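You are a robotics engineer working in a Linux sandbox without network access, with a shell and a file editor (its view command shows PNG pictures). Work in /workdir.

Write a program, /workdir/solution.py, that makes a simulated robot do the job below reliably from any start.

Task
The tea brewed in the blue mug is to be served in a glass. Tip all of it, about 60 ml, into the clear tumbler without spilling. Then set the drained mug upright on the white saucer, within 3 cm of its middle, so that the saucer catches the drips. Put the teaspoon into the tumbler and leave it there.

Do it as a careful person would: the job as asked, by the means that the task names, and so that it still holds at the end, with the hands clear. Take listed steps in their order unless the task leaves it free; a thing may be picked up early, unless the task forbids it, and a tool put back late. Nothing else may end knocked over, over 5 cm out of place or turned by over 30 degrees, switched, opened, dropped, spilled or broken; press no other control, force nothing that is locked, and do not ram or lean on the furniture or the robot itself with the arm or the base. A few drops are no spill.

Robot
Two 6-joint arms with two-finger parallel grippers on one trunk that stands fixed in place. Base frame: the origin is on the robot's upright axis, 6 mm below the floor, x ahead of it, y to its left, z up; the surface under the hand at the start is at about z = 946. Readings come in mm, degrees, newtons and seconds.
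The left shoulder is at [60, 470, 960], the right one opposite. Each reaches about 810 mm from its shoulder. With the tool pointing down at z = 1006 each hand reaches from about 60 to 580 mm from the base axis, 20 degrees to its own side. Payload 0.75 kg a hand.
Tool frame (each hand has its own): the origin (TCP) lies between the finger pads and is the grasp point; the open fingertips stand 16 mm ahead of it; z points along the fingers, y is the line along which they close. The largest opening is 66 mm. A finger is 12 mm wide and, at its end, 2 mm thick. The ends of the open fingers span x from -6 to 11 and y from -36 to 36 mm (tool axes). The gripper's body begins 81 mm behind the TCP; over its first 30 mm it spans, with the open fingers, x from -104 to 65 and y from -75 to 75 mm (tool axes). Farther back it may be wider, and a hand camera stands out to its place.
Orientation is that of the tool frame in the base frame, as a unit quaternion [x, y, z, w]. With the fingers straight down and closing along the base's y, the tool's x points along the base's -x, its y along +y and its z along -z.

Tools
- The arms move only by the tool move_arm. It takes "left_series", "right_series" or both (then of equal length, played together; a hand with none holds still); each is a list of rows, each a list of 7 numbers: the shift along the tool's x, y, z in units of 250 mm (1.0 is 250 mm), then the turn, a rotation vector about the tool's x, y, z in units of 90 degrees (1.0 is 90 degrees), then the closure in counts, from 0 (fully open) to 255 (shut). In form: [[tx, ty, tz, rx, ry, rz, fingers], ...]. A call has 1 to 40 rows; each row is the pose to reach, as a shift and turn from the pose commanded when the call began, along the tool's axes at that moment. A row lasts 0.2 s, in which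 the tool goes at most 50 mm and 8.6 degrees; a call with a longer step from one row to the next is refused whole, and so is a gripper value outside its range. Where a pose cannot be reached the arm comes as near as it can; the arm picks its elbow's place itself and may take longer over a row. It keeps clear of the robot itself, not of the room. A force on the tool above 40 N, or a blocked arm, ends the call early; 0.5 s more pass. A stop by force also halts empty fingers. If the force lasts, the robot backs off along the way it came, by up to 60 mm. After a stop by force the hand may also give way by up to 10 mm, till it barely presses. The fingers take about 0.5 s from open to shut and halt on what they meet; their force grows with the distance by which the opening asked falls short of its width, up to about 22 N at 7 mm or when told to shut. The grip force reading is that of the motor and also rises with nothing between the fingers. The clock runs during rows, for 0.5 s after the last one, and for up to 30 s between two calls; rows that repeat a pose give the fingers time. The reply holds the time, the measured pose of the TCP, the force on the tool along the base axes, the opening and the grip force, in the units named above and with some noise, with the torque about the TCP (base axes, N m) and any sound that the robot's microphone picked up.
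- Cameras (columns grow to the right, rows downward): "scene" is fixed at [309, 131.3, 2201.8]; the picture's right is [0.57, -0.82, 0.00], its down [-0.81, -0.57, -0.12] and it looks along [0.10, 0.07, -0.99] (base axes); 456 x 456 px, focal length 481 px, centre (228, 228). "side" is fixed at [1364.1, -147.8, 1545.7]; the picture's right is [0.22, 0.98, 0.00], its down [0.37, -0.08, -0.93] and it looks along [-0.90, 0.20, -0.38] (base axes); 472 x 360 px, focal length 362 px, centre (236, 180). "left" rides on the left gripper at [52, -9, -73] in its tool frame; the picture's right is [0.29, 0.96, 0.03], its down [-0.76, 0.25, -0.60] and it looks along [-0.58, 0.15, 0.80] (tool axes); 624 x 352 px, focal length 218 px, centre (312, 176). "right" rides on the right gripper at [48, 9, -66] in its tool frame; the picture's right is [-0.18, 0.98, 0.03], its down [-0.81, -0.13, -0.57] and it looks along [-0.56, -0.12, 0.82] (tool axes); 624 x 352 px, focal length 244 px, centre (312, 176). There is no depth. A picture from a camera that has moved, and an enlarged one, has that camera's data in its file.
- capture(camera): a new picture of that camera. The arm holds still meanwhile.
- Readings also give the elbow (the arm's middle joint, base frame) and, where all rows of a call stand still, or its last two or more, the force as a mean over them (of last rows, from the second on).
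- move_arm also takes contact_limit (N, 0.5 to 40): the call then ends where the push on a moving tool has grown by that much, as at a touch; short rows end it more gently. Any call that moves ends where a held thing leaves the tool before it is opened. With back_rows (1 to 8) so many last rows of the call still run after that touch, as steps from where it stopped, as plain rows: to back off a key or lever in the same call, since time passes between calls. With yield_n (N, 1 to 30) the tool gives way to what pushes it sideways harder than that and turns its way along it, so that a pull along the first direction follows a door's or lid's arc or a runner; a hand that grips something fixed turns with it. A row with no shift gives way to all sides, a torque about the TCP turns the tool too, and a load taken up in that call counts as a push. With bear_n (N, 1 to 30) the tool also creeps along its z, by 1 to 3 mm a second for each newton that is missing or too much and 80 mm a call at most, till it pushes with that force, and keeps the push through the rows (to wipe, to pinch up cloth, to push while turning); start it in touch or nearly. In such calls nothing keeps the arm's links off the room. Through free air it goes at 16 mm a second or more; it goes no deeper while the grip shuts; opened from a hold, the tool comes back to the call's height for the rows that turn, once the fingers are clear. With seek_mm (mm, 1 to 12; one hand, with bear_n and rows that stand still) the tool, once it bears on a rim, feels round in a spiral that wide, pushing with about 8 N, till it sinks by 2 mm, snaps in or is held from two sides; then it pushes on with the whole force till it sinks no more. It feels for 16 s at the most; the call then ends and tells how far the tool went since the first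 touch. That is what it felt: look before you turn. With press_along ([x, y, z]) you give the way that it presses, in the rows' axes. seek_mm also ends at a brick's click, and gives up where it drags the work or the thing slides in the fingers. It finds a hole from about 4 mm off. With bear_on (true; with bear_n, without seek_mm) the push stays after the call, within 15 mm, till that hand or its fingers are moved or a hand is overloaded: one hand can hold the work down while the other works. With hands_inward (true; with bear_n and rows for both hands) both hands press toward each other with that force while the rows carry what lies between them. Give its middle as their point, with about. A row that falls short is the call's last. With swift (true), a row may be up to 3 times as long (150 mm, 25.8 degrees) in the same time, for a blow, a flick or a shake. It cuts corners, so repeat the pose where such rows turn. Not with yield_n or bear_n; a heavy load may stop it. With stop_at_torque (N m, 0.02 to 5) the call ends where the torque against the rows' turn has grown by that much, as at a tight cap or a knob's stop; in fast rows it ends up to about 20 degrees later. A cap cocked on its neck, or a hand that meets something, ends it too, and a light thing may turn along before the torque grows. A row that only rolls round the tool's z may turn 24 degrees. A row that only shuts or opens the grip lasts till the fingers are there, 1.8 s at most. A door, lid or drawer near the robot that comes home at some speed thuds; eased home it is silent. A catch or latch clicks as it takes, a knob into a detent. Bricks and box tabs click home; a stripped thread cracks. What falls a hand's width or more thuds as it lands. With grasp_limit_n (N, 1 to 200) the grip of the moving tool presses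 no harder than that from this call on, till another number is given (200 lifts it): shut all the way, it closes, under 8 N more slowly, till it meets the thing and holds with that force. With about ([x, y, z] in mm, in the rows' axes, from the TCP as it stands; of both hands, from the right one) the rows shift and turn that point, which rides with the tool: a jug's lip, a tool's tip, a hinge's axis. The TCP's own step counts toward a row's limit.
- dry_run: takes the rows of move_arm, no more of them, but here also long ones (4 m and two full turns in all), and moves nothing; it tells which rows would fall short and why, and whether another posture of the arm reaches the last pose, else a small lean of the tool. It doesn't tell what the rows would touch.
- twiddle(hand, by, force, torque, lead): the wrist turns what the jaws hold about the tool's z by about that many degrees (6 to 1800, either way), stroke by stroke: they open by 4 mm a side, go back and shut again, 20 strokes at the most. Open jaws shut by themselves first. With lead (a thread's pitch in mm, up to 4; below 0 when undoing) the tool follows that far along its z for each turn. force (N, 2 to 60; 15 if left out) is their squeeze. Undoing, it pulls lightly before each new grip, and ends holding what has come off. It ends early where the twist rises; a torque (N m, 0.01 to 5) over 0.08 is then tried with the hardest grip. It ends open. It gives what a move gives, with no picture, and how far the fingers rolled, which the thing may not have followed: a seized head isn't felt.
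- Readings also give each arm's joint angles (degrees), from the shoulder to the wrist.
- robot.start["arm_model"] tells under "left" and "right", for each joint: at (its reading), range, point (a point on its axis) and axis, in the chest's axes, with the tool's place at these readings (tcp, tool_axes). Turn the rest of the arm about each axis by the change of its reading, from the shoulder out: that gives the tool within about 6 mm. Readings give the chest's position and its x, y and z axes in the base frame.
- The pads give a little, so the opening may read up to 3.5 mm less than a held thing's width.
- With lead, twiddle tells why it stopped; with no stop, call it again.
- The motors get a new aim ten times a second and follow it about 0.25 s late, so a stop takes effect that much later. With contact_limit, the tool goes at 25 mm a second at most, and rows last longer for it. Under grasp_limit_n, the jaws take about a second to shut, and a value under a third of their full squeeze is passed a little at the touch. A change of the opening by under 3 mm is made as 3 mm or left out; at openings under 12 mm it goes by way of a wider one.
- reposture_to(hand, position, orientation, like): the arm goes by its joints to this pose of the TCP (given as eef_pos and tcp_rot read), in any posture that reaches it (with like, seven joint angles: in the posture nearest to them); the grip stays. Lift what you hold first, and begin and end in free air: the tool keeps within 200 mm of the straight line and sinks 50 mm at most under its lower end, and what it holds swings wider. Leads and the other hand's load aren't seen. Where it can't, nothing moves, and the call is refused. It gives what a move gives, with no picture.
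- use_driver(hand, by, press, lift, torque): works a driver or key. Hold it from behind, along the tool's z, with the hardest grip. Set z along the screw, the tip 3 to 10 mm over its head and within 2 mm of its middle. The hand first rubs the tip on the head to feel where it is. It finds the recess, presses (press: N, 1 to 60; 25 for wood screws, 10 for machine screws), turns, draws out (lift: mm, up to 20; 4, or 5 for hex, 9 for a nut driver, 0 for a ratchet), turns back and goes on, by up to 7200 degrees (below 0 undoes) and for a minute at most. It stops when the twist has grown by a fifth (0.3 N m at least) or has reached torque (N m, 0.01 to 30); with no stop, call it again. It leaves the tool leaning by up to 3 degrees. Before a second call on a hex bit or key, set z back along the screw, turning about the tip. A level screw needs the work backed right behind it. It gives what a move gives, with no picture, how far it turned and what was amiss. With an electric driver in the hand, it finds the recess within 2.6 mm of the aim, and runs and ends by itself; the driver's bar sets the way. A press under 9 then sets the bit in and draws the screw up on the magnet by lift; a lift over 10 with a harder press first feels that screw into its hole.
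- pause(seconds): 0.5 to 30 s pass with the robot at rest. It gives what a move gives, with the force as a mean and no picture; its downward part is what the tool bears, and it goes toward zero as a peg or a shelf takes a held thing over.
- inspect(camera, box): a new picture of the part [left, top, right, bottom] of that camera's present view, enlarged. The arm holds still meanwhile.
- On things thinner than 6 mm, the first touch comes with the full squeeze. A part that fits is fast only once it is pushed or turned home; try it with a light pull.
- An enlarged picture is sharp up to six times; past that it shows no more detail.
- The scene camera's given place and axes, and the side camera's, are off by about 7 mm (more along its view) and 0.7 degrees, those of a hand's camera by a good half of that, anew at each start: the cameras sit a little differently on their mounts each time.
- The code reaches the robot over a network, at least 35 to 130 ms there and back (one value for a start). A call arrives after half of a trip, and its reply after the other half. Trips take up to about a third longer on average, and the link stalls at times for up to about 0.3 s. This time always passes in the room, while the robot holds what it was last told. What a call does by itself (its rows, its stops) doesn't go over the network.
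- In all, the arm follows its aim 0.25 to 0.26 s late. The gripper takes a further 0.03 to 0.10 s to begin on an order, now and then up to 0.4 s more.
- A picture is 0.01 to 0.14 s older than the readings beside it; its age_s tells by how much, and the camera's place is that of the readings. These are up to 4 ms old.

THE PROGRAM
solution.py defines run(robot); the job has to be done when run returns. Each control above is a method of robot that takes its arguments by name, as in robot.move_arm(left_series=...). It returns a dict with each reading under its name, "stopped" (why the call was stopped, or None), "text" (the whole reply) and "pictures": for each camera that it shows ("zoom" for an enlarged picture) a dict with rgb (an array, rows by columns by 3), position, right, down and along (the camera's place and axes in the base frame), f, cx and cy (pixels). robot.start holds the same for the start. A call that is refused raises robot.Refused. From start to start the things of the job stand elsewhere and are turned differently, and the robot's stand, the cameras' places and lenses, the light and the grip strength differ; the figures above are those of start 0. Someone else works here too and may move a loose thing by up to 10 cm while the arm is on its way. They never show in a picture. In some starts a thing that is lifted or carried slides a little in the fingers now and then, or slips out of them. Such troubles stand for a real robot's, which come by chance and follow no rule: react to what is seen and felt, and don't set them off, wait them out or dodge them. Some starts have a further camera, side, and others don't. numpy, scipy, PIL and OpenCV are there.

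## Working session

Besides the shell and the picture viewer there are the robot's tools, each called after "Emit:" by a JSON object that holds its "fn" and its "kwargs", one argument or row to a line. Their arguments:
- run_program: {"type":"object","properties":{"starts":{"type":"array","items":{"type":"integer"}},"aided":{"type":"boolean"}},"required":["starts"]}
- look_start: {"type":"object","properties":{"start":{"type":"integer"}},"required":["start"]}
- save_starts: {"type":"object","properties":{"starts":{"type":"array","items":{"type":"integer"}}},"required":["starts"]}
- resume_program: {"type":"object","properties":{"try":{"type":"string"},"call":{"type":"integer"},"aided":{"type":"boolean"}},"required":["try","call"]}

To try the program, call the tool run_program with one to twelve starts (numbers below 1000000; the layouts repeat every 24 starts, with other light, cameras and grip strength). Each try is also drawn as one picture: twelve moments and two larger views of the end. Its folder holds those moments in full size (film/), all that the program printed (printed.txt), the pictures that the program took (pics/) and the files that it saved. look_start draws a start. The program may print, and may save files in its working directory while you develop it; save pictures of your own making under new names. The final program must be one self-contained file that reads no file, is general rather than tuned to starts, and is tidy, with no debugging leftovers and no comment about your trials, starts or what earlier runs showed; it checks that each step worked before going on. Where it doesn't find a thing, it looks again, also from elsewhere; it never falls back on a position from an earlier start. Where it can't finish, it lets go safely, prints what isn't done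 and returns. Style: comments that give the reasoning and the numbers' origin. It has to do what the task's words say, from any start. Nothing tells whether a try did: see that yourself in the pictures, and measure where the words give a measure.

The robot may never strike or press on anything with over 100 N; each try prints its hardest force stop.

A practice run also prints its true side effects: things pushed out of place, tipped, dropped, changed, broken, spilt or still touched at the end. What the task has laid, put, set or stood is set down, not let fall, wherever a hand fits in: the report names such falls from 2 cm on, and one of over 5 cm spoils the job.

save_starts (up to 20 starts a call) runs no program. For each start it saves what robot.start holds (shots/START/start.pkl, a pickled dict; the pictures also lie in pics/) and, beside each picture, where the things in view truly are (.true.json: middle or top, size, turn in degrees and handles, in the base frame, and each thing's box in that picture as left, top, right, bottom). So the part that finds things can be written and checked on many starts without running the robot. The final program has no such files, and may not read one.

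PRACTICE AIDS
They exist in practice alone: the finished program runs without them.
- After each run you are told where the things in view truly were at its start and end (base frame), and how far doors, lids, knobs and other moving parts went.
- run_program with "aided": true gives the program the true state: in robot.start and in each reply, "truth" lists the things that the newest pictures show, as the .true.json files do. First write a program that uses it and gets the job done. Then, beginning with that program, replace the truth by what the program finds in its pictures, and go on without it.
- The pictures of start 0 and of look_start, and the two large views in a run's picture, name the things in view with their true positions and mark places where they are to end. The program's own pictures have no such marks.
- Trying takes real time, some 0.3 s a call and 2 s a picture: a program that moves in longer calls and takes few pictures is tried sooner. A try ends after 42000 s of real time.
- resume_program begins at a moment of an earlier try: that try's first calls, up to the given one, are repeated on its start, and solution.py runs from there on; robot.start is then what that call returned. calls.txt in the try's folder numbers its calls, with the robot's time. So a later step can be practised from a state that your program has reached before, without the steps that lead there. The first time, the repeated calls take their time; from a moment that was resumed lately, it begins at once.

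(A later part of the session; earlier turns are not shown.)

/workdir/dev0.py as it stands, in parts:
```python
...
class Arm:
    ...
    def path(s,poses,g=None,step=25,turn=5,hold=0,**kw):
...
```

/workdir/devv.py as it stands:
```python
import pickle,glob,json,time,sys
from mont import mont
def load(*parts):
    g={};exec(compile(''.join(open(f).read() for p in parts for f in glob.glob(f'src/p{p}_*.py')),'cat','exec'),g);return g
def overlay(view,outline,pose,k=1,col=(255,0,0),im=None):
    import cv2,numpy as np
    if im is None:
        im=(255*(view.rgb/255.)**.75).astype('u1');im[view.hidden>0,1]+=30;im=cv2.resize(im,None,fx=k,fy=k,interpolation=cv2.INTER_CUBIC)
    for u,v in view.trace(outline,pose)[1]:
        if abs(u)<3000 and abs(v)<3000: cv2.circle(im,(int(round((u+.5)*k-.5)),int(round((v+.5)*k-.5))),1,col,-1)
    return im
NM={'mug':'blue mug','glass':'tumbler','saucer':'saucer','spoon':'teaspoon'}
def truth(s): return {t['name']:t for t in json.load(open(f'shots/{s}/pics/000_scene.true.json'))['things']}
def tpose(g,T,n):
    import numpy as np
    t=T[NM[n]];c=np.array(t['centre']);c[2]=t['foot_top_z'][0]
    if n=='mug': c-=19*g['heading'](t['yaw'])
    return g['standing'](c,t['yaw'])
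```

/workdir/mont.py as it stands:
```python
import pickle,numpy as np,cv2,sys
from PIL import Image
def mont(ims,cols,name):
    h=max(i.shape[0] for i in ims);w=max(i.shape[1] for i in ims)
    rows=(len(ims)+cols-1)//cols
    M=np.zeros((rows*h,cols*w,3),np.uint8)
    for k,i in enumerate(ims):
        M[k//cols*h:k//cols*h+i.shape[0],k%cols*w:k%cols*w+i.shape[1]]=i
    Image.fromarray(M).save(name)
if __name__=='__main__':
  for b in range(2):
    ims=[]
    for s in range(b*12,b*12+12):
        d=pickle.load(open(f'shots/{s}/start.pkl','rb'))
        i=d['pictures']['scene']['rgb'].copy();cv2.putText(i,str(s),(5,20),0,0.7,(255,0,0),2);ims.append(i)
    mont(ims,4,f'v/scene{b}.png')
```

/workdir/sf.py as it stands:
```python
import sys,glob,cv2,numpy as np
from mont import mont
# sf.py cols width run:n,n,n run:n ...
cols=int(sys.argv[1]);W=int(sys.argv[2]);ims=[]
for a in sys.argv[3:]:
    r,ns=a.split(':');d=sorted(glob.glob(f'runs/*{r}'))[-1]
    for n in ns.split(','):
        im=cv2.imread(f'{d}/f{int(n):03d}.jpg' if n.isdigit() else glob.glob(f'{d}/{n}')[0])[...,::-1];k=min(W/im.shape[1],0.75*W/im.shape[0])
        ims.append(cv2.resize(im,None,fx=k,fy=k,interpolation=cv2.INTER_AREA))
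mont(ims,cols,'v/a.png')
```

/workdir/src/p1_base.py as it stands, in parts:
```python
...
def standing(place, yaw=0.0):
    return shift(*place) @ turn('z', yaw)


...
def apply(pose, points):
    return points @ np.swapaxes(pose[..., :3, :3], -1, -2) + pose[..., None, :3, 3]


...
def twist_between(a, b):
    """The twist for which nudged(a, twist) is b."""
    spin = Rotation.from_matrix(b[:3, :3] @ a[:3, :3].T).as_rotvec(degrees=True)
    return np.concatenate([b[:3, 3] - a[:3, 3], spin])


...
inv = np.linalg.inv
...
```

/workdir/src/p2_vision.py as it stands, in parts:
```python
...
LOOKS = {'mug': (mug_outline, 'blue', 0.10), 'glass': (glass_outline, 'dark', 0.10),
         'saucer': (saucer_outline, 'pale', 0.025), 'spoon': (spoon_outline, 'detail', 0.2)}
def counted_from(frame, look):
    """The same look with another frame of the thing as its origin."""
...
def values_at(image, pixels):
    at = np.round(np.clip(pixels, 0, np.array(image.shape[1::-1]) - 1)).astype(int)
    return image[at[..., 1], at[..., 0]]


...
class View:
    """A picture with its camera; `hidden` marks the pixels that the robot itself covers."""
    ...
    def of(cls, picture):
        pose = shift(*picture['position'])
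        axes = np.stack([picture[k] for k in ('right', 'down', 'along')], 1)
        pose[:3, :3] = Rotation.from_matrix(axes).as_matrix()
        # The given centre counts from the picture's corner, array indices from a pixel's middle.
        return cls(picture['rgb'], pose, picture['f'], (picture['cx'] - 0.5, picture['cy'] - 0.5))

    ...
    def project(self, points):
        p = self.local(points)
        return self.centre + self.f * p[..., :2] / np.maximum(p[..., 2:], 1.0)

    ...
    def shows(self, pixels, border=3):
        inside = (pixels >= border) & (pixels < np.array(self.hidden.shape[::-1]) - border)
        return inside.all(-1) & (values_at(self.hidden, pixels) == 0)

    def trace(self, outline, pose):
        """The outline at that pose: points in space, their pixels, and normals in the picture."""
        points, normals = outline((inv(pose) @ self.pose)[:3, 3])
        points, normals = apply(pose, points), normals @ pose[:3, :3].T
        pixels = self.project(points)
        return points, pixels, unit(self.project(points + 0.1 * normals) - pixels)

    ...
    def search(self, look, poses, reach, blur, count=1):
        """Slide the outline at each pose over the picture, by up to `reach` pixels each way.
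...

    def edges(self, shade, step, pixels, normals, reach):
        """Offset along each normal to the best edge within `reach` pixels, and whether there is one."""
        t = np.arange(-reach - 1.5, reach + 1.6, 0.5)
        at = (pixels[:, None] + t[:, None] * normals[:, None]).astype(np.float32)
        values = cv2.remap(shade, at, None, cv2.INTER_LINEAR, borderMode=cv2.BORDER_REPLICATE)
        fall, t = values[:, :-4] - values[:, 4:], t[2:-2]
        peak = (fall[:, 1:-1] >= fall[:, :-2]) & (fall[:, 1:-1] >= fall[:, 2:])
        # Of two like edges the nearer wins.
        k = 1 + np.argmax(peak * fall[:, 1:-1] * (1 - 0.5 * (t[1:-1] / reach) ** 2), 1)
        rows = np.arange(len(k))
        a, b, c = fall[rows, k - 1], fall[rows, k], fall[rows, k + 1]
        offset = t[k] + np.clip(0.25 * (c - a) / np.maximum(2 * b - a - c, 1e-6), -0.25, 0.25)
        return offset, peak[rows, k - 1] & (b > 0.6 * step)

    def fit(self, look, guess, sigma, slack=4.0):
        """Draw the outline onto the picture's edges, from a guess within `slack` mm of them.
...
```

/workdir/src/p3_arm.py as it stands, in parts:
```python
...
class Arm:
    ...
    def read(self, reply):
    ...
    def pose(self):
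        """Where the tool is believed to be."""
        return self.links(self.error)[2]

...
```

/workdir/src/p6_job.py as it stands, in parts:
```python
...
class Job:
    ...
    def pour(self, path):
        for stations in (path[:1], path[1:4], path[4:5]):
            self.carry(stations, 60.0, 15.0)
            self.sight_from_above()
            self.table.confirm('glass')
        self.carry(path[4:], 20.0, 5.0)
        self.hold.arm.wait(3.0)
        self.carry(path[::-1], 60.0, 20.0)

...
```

View /workdir/v/a.png

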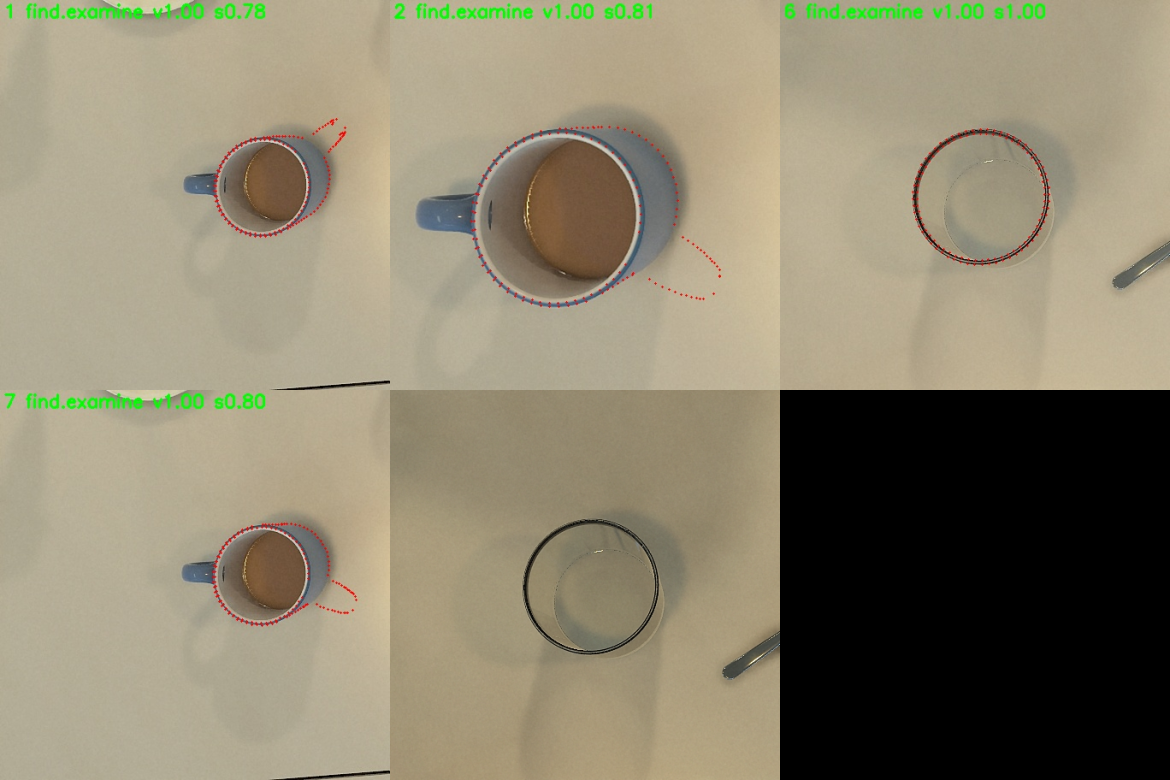

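```bash
cd /workdir && cat >> devv.py <<'E'
def pic(path):
    import cv2
    d=json.load(open(path[:-4]+'.json'));d['rgb']=cv2.imread(path)[...,::-1].copy();return d
E
cat > /tmp/t.py <<'E'
from devv import *
G=load(1,2);globals().update(G)
print(open('runs/018_start10/pics/003_zoom.json').read()[:300])
v=View.of(pic('runs/018_start10/pics/003_zoom.png'));ims=[]
for y in (-110,-101,-98,-95,-85,54):
    P=standing((676.4,-316.9,940),y);s,p=v.search(LOOKS['mug'],[P],20,2.0)[0];print(y,s,len(v.trace(mug_outline,P)[0]));ims.append(cv2.resize(overlay(v,mug_outline,p),(400,400)))
mont(ims,3,'v/a.png')
E
PYTHONPATH=. python3 /tmp/t.py
```

```text
Traceback (most recent call last):
  File "/tmp/t.py", line 1, in <module>
    from devv import *
  File "/workdir/devv.py", line 2, in <module>
    from mont import mont
  File "/workdir/mont.py", line 1, in <module>
    import pickle,numpy as np,cv2,sys
ModuleNotFoundError: No module named 'cv2'
```

View /workdir/v/a.png

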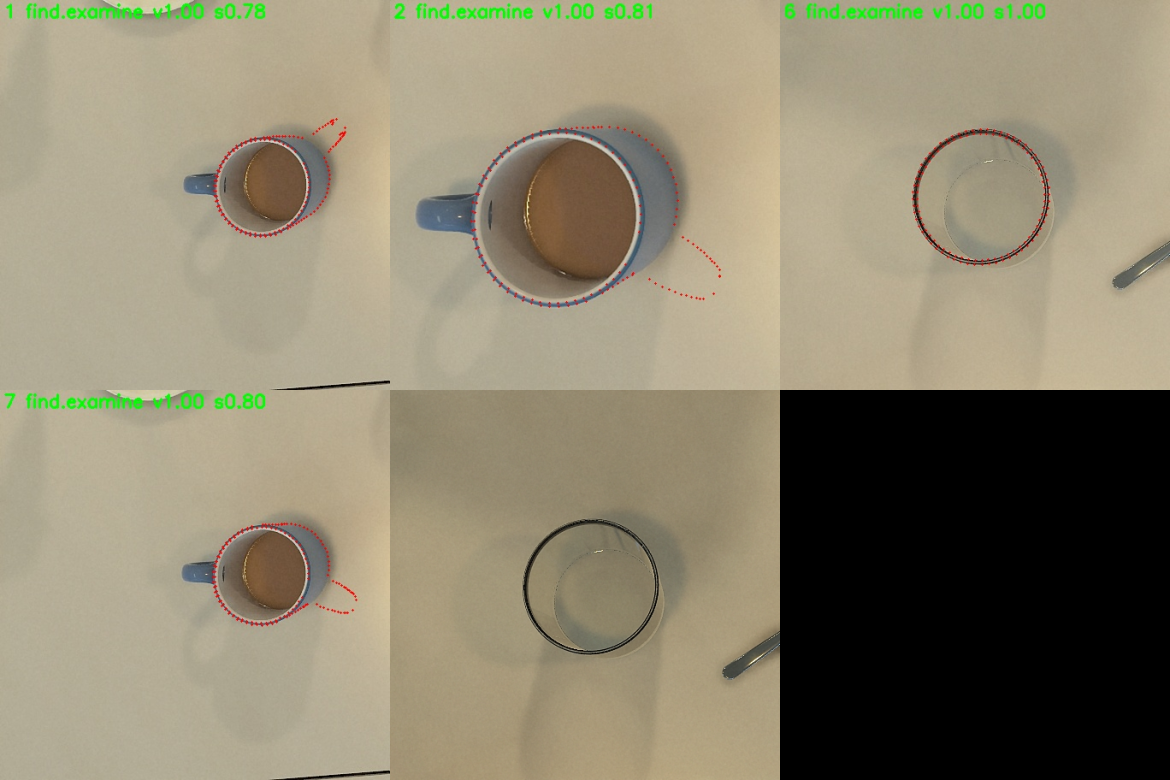

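```bash
cd /workdir && cp /tmp/t.py tt.py && python3 tt.py; grep "find mug" runs/015_start{10,22}/log.txt | head -4
```

```text
{"position": [633.5, -48.3, 2128.7], "right": [0.1379, 0.9904, 0.0], "down": [0.977, -0.1361, -0.1642], "along": [-0.1626, 0.0226, -0.9864], "f": 2710.1, "cx": 857.6, "cy": -401.6, "age_s": 0.111}
-110 0.7141579389572144 151
-101 0.6313399076461792 161
-98 0.7832044959068298 165
-95 0.673621654510498 170
-85 0.6509154438972473 169
54 0.7297234535217285 150
runs/015_start10/log.txt:[  3    0.0] find mug ('[676.4 -316.9 940.0]', '54.4', 'above', '-0.3')
runs/015_start10/log.txt:[  9    0.0] find mug ('[676.6 -318.3 940.0]', '-97.3', 'above', '5.1')
runs/015_start22/log.txt:[  3    0.0] find mug ('[643.4 -415.5 940.0]', '-95.0', 'above', '4.3')
runs/015_start22/log.txt:[  9    0.0] find mug ('[643.4 -415.6 940.0]', '-95.1', 'above', '4.8')
```

```bash
cd /workdir && python3 - <<'E'
def sub(p,a,b,n=1):
    s=open(p).read();assert s.count(a)>=1,(p,a);open(p,'w').write(s.replace(a,b) if n==0 else s.replace(a,b,n))
open('ed.py','w').write('''def sub(p,a,b):
    import glob
    p=glob.glob(f'src/p{p}_*')[0] if isinstance(p,int) else p
    s=open(p).read();assert s.count(a)==1,(p,s.count(a),a);open(p,'w').write(s.replace(a,b))
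def span(p,a,z,b):
    import glob
    p=glob.glob(f'src/p{p}_*')[0] if isinstance(p,int) else p
    s=open(p).read();assert s.count(a)==1,(p,s.count(a),a);i=s.index(a);j=s.index(z,i+1) if z else len(s);open(p,'w').write(s[:i]+b+s[j:])
''')
from ed import *
sub(2,"""    def edges(self, shade""",'''    def rank(self, look, poses, margin):
        """Order poses near the first by how much the shade falls across their outline, within
        `margin` mm. Coarser than a fit, but thousands of poses can be tried."""
        outline, kind, step = look
        shade = cv2.GaussianBlur(self.shade(kind), (0, 0), 1.5)
        points, normals = outline((inv(poses[0]) @ self.pose)[:3, 3])
        inner, outer = (self.project(apply(poses, points + d * normals)) for d in (-margin, margin))
        fall = np.clip((values_at(shade, inner) - values_at(shade, outer)) / (2 * step), 0, 1)
        return poses[np.argsort(-((fall - 0.4) * self.shows(inner) * self.shows(outer)).sum(1))]

    def edges(self, shade''')
E
cat > t10.py <<'E'
from devv import *
G=load(1,2,3,4,5);globals().update(G)
def scattered(pose,sigma,n):
    tw=np.random.default_rng(0).normal(0,sigma,(n,6));tw[0]=0
    out=np.tile(pose,(n,1,1));out[:,:3,3]+=tw[:,:3];out[:,:3,:3]=Rotation.from_rotvec(tw[:,3:],degrees=True).as_matrix()@pose[:3,:3];return out
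ims=[]
for f in sorted(glob.glob('runs/01[1-6]*/h*.pkl')):
    h=pickle.load(open(f,'rb'))
    if h['grip'] is None or h['grip'][0,3]<0: continue
    v=View(h['rgb'],h['mount'],h['f'],h['centre']);v.hidden=h['hidden'];look=counted_from(h['grip'],LOOKS['mug'])
    t0=time.time();c=v.rank(look,scattered(np.eye(4),[4,1.5,5,10,14,8],8000),3)
    fits=[v.fit(look,p,[3,1.5,3,6,8,6],6) for p in [np.eye(4),*c[:6]]];sc=[(x.support-.4)*x.in_view for x in fits];b=fits[np.argmax(sc)]
    if b.support<.8 or sc[0]<max(sc)-.03:
        print(f[5:],h['width'],np.round(sc,2),round(b.support,2),twist_between(np.eye(4),b.pose).round(),round(time.time()-t0,1))
        ims.append(cv2.resize(overlay(v,look[0],b.pose)[:,200:],None,fx=.75,fy=.75,interpolation=cv2.INTER_AREA))
mont(ims[::max(1,len(ims)//15)][-15:],5,'v/a.png')
E
python3 t10.py
```

```text
014_start14/h069.pkl 10.4 [0.12 0.15 0.12 0.13 0.16 0.11 0.11] 1.0 [ -1.   2.   2.  -1.  -2. -10.] 0.3
014_start14/h137.pkl 12.0 [-0.06  0.05  0.1   0.14  0.16  0.06  0.12] 0.97 [ -1.   1.   3.   7.   1. -11.] 0.2
014_start14/h138.pkl 9.6 [-0.09  0.09  0.06  0.11  0.13  0.13  0.04] 1.0 [ -1.   2.   3.  11.   1. -22.] 0.2
014_start38/h136.pkl 10.1 [0.11 0.12 0.12 0.14 0.13 0.12 0.1 ] 0.87 [  7.   2.  -3.   3. -14.   6.] 0.2
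016_start11/h017.pkl 8.1 [0.19 0.22 0.16 0.13 0.17 0.23 0.04] 0.88 [ 1. -1. -3.  3.  8.  5.] 0.3
016_start4/h017.pkl 10.5 [-0.06  0.07  0.06  0.08  0.04  0.05  0.08] 0.58 [ 3. -1.  4.  4. -6. -4.] 0.3
016_start4/h018.pkl 10.5 [0.05 0.09 0.04 0.05 0.1  0.08 0.04] 0.61 [ 2. -1.  4.  4. -5. -4.] 0.3
016_start6/h017.pkl 9.6 [0.09 0.08 0.06 0.1  0.08 0.11 0.12] 0.84 [ 1.  2.  2.  2. -7. -8.] 0.2
016_start6/h018.pkl 9.2 [0.04 0.11 0.09 0.1  0.11 0.11 0.09] 0.82 [-1.  2.  7.  4.  3. -8.] 0.3
016_start6/h027.pkl 9.2 [0.08 0.15 0.08 0.11 0.08 0.12 0.11] 0.88 [-0.  1. 11. 10.  7. -1.] 0.3
```

View /workdir/v/a.png

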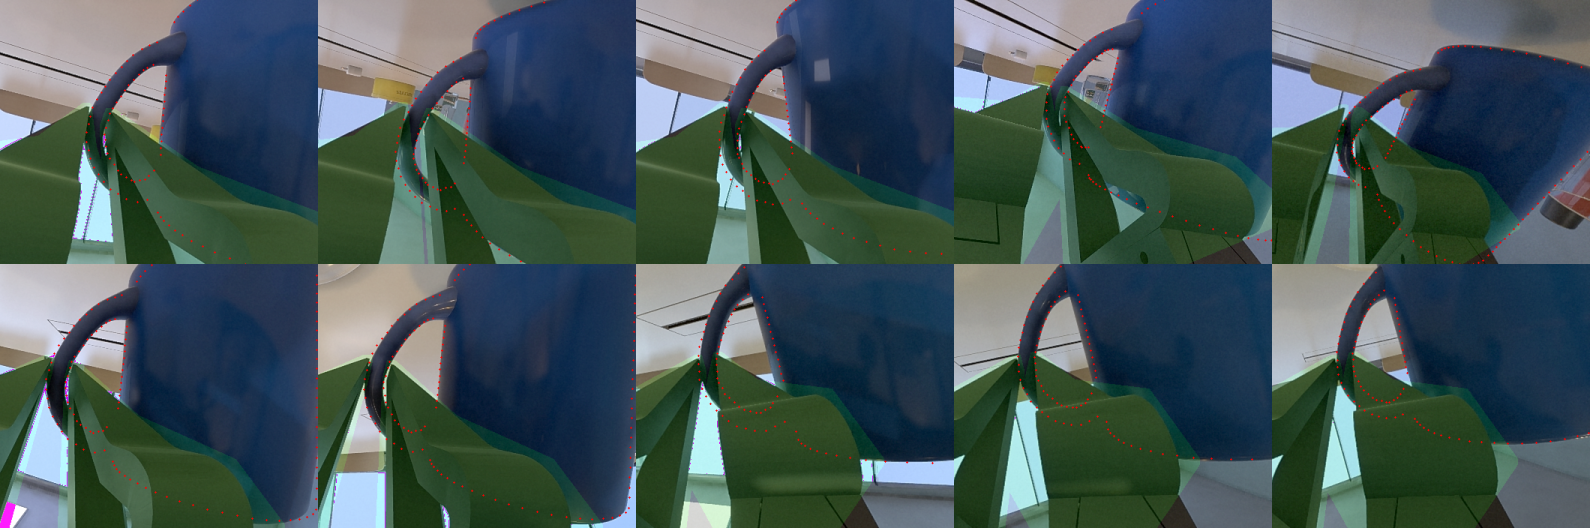

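```bash
cd /workdir && python3 - <<'E'
from ed import *
span(2,"    def rank(self","    def edges(self","")
E
grep -h "fit.*\.sight_from_above" runs/0{09,10,15,16}*/log.txt | awk '{print $(NF-9),$(NF-8),$(NF-7),$(NF-2),$(NF-1),$NF}' | sed 's/.sight_from_above//' | paste - - - | head -20; grep "fit.*\.sight_from_above" runs/016_start{6,14}/log.txt runs/015_start38/log.txt | sed 's/.*start\([0-9]*\).*fit \([0-9]*\).*/\1:\2/' | tr '\n' ' '; python3 sf.py 5 420 016_start6:19,22,25,28 016_start14:19,22,25,28 015_start38:18,20
```

```text
pour v0.90 s0.95 -1.1, 1.9, 2.2]	pour v0.84 s0.68 -0.5, 2.0, -0.8]	pour v0.86 s0.68 -0.8, 1.6, -1.0]
stand_on_saucer v0.78 s0.96 -0.2, 3.7, 2.0]	pour v0.89 s0.96 -0.9 2.6 2.7]	pour v0.83 s0.67 0 1.7 -0.2]
pour v0.87 s0.68 -0.7 1.8 -1.4]	stand_on_saucer v0.81 s0.97 -0.5 1.6 1.5]	pour v0.73 s0.23 -3.3 -0.8 0.3]
_work v0.80 s0.88 0 2.0 3.1]	_work v0.84 s0.93 -1.5 1.0 1.0]	_work v0.80 s0.85 1.1 3.7 2.7]
_work v0.82 s0.86 0.4 2.8 1.3]	_work v0.80 s0.89 3.4 -0.2 0.8]	_work v0.83 s0.86 1.1 1.9 0.5]
_work v0.80 s0.85 1.7 1.4 0.2]	_work v0.81 s0.88 0.7 2.4 1.3]	_work v0.79 s0.88 1.2 2.3 2.5]
_work v0.82 s0.86 1.4 2.3 1.1]	_work v0.80 s0.87 1.8 2.8 1.3]	_work v0.83 s0.82 0.5 2.3 1.1]
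pour v0.89 s0.95 -1.2 2.1 3.0]	pour v0.84 s0.68 0.4 1.3 0.1]	pour v0.85 s0.69 0.1 0.8 -0.1]
stand_on_saucer v0.78 s0.97 0 1.0 0.6]	pour v0.31 s0.23 -0.6 -0.1 0.1]	pour v0.86 s0.94 -3.1 6.1 0.4]
pour v0.61 s0.79 0.9 2.7 -2.4]	pour v0.62 s0.61 0.8 -0.2 0.4]	stand_on_saucer v0.81 s0.92 -2.3 -1.9 -1.8]
6:19 6:22 6:25 6:28 14:19 14:22 14:25 14:28 38:18 38:20 38:33 38:35 38:48 38:50 38:63 38:65 38:78 38:80 38:93 38:95 
```

View /workdir/v/a.png

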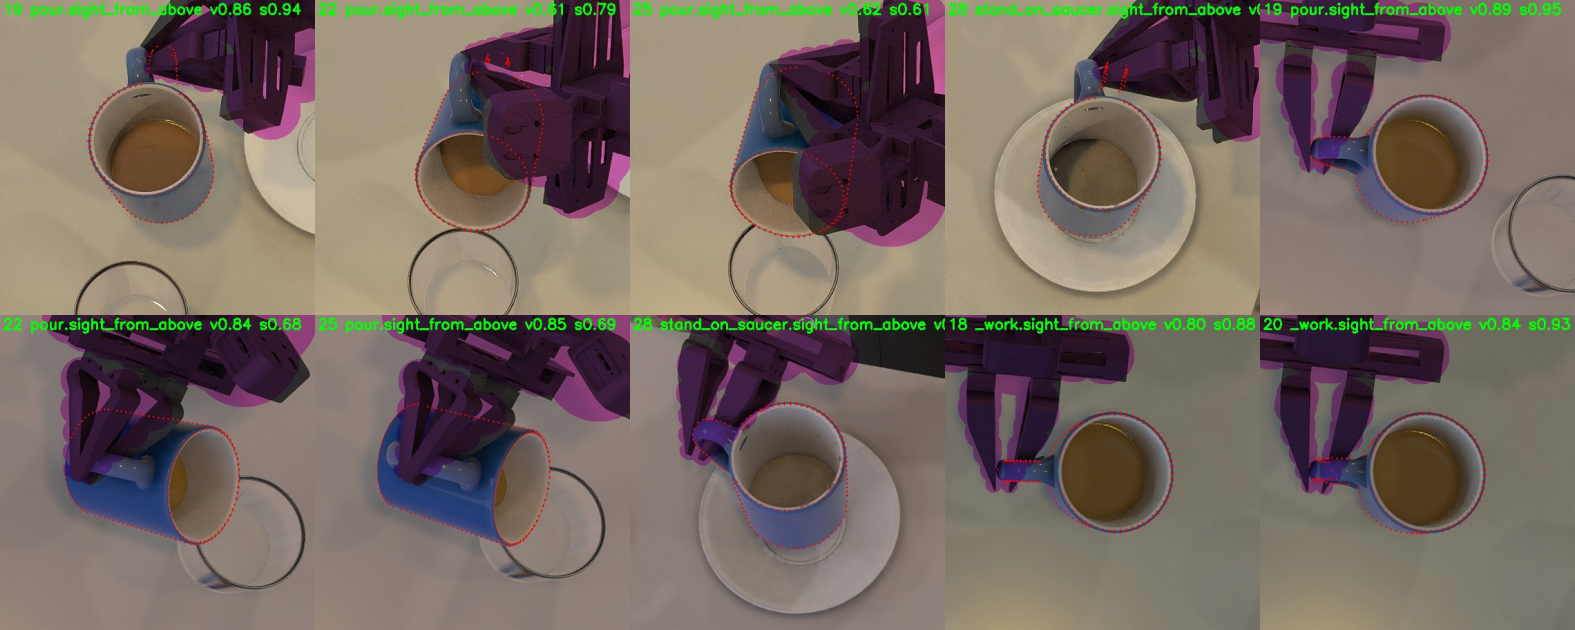

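```bash
cd /workdir && cat > tt.py <<'E'
from devv import *
import collections
for k in NM.values(): print(k,collections.Counter((tuple(truth(n)[k]['size']),truth(n)[k].get('tilt')) for n in range(40)))
h=pickle.load(open('runs/016_start14/h042.pkl','rb'))['truth'];print(h['blue mug'],h['tumbler'])
print(collections.Counter((k,tuple(t['size'])) for n in range(24) for k,t in truth(n).items() if min((t['centre'][0]-60)**2+(abs(t['centre'][1])-470)**2,1e9)<850**2 and k not in NM.values()))
E
python3 tt.py
```

```text
blue mug Counter({((116.0, 78.0, 95.0), 0): 40})
tumbler Counter({((80.0, 78.0, 92.0), 0): 40})
saucer Counter({((150.0, 148.0, 20.0), 0): 40})
teaspoon Counter({((140.0, 29.0, 14.0), 0): 40})Traceback (most recent call last):
  File "/workdir/tt.py", line 4, in <module>
    h=pickle.load(open('runs/016_start14/h042.pkl','rb'))['truth'];print(h['blue mug'],h['tumbler'])
                  ~~~~^^^^^^^^^^^^^^^^^^^^^^^^^^^^^^^^^^
FileNotFoundError: [Errno 2] No such file or directory: 'runs/016_start14/h042.pkl'
```

```bash
cd /workdir && sed -i 's/h042/h040/' tt.py && python3 tt.py | tail -2; cat > tt.py <<'E'
from devv import *
G=load(1,2,3,4,5);globals().update(G)
for n in range(24):
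    print(n,[(k,int(min(np.hypot(t['centre'][0]-60,abs(t['centre'][1])-470),1e9))) for k,t in truth(n).items() if t['size'][2]>40 and k not in NM.values() and np.hypot(t['centre'][0]-60,abs(t['centre'][1])-470)<900 and min(np.hypot(*(np.subtract(t['centre'],truth(n)[m]['centre'])[:2])) for m in NM.values())<330],end=' ')
E
python3 tt.py
```

```text
{'name': 'blue mug', 'centre': [464.0, 10.0, 1000.0], 'size': [116.0, 78.0, 95.0], 'yaw': -109.0, 'tilt': 0, 'foot_top_z': [953.0, 1048.0], 'handles': [[447.0, -41.0, 1008.0]]} {'name': 'tumbler', 'centre': [640.0, 437.0, 993.0], 'size': [80.0, 78.0, 92.0], 'yaw': -108.0, 'tilt': 0, 'foot_top_z': [947.0, 1039.0]}
Counter({('milk jug', (115.0, 75.0, 100.0)): 10, ('bamboo trivet', (153.0, 153.0, 8.0)): 2, ('bamboo trivet', (169.0, 169.0, 8.0)): 2, ('bamboo trivet', (154.0, 154.0, 8.0)): 2, ('bamboo trivet', (146.0, 146.0, 8.0)): 1, ('bamboo trivet', (148.0, 148.0, 8.0)): 1, ('bamboo trivet', (166.0, 166.0, 8.0)): 1, ('bamboo trivet', (147.0, 147.0, 8.0)): 1, ('bamboo trivet', (168.0, 168.0, 8.0)): 1, ('bamboo trivet', (161.0, 161.0, 8.0)): 1, ('bamboo trivet', (155.0, 155.0, 8.0)): 1, ('bamboo trivet', (159.0, 159.0, 8.0)): 1, ('bamboo trivet', (151.0, 151.0, 8.0)): 1, ('bamboo trivet', (163.0, 163.0, 8.0)): 1, ('bamboo trivet', (150.0, 150.0, 8.0)): 1, ('bamboo trivet', (157.0, 157.0, 8.0)): 1, ('bamboo trivet', (156.0, 156.0, 8.0)): 1, ('sugar bowl lid', (78.0, 78.0, 36.0)): 1, ('bamboo trivet', (164.0, 164.0, 7.0)): 1, ('bamboo trivet', (162.0, 162.0, 8.0)): 1})
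0 [] 1 [] 2 [] 3 [] 4 [] 5 [('milk jug', 592)] 6 [] 7 [] 8 [] 9 [('milk jug', 561)] 10 [] 11 [] 12 [] 13 [('milk jug', 608)] 14 [] 15 [] 16 [] 17 [] 18 [] 19 [] 20 [] 21 [('milk jug', 609)] 22 [] 23 [] 
```

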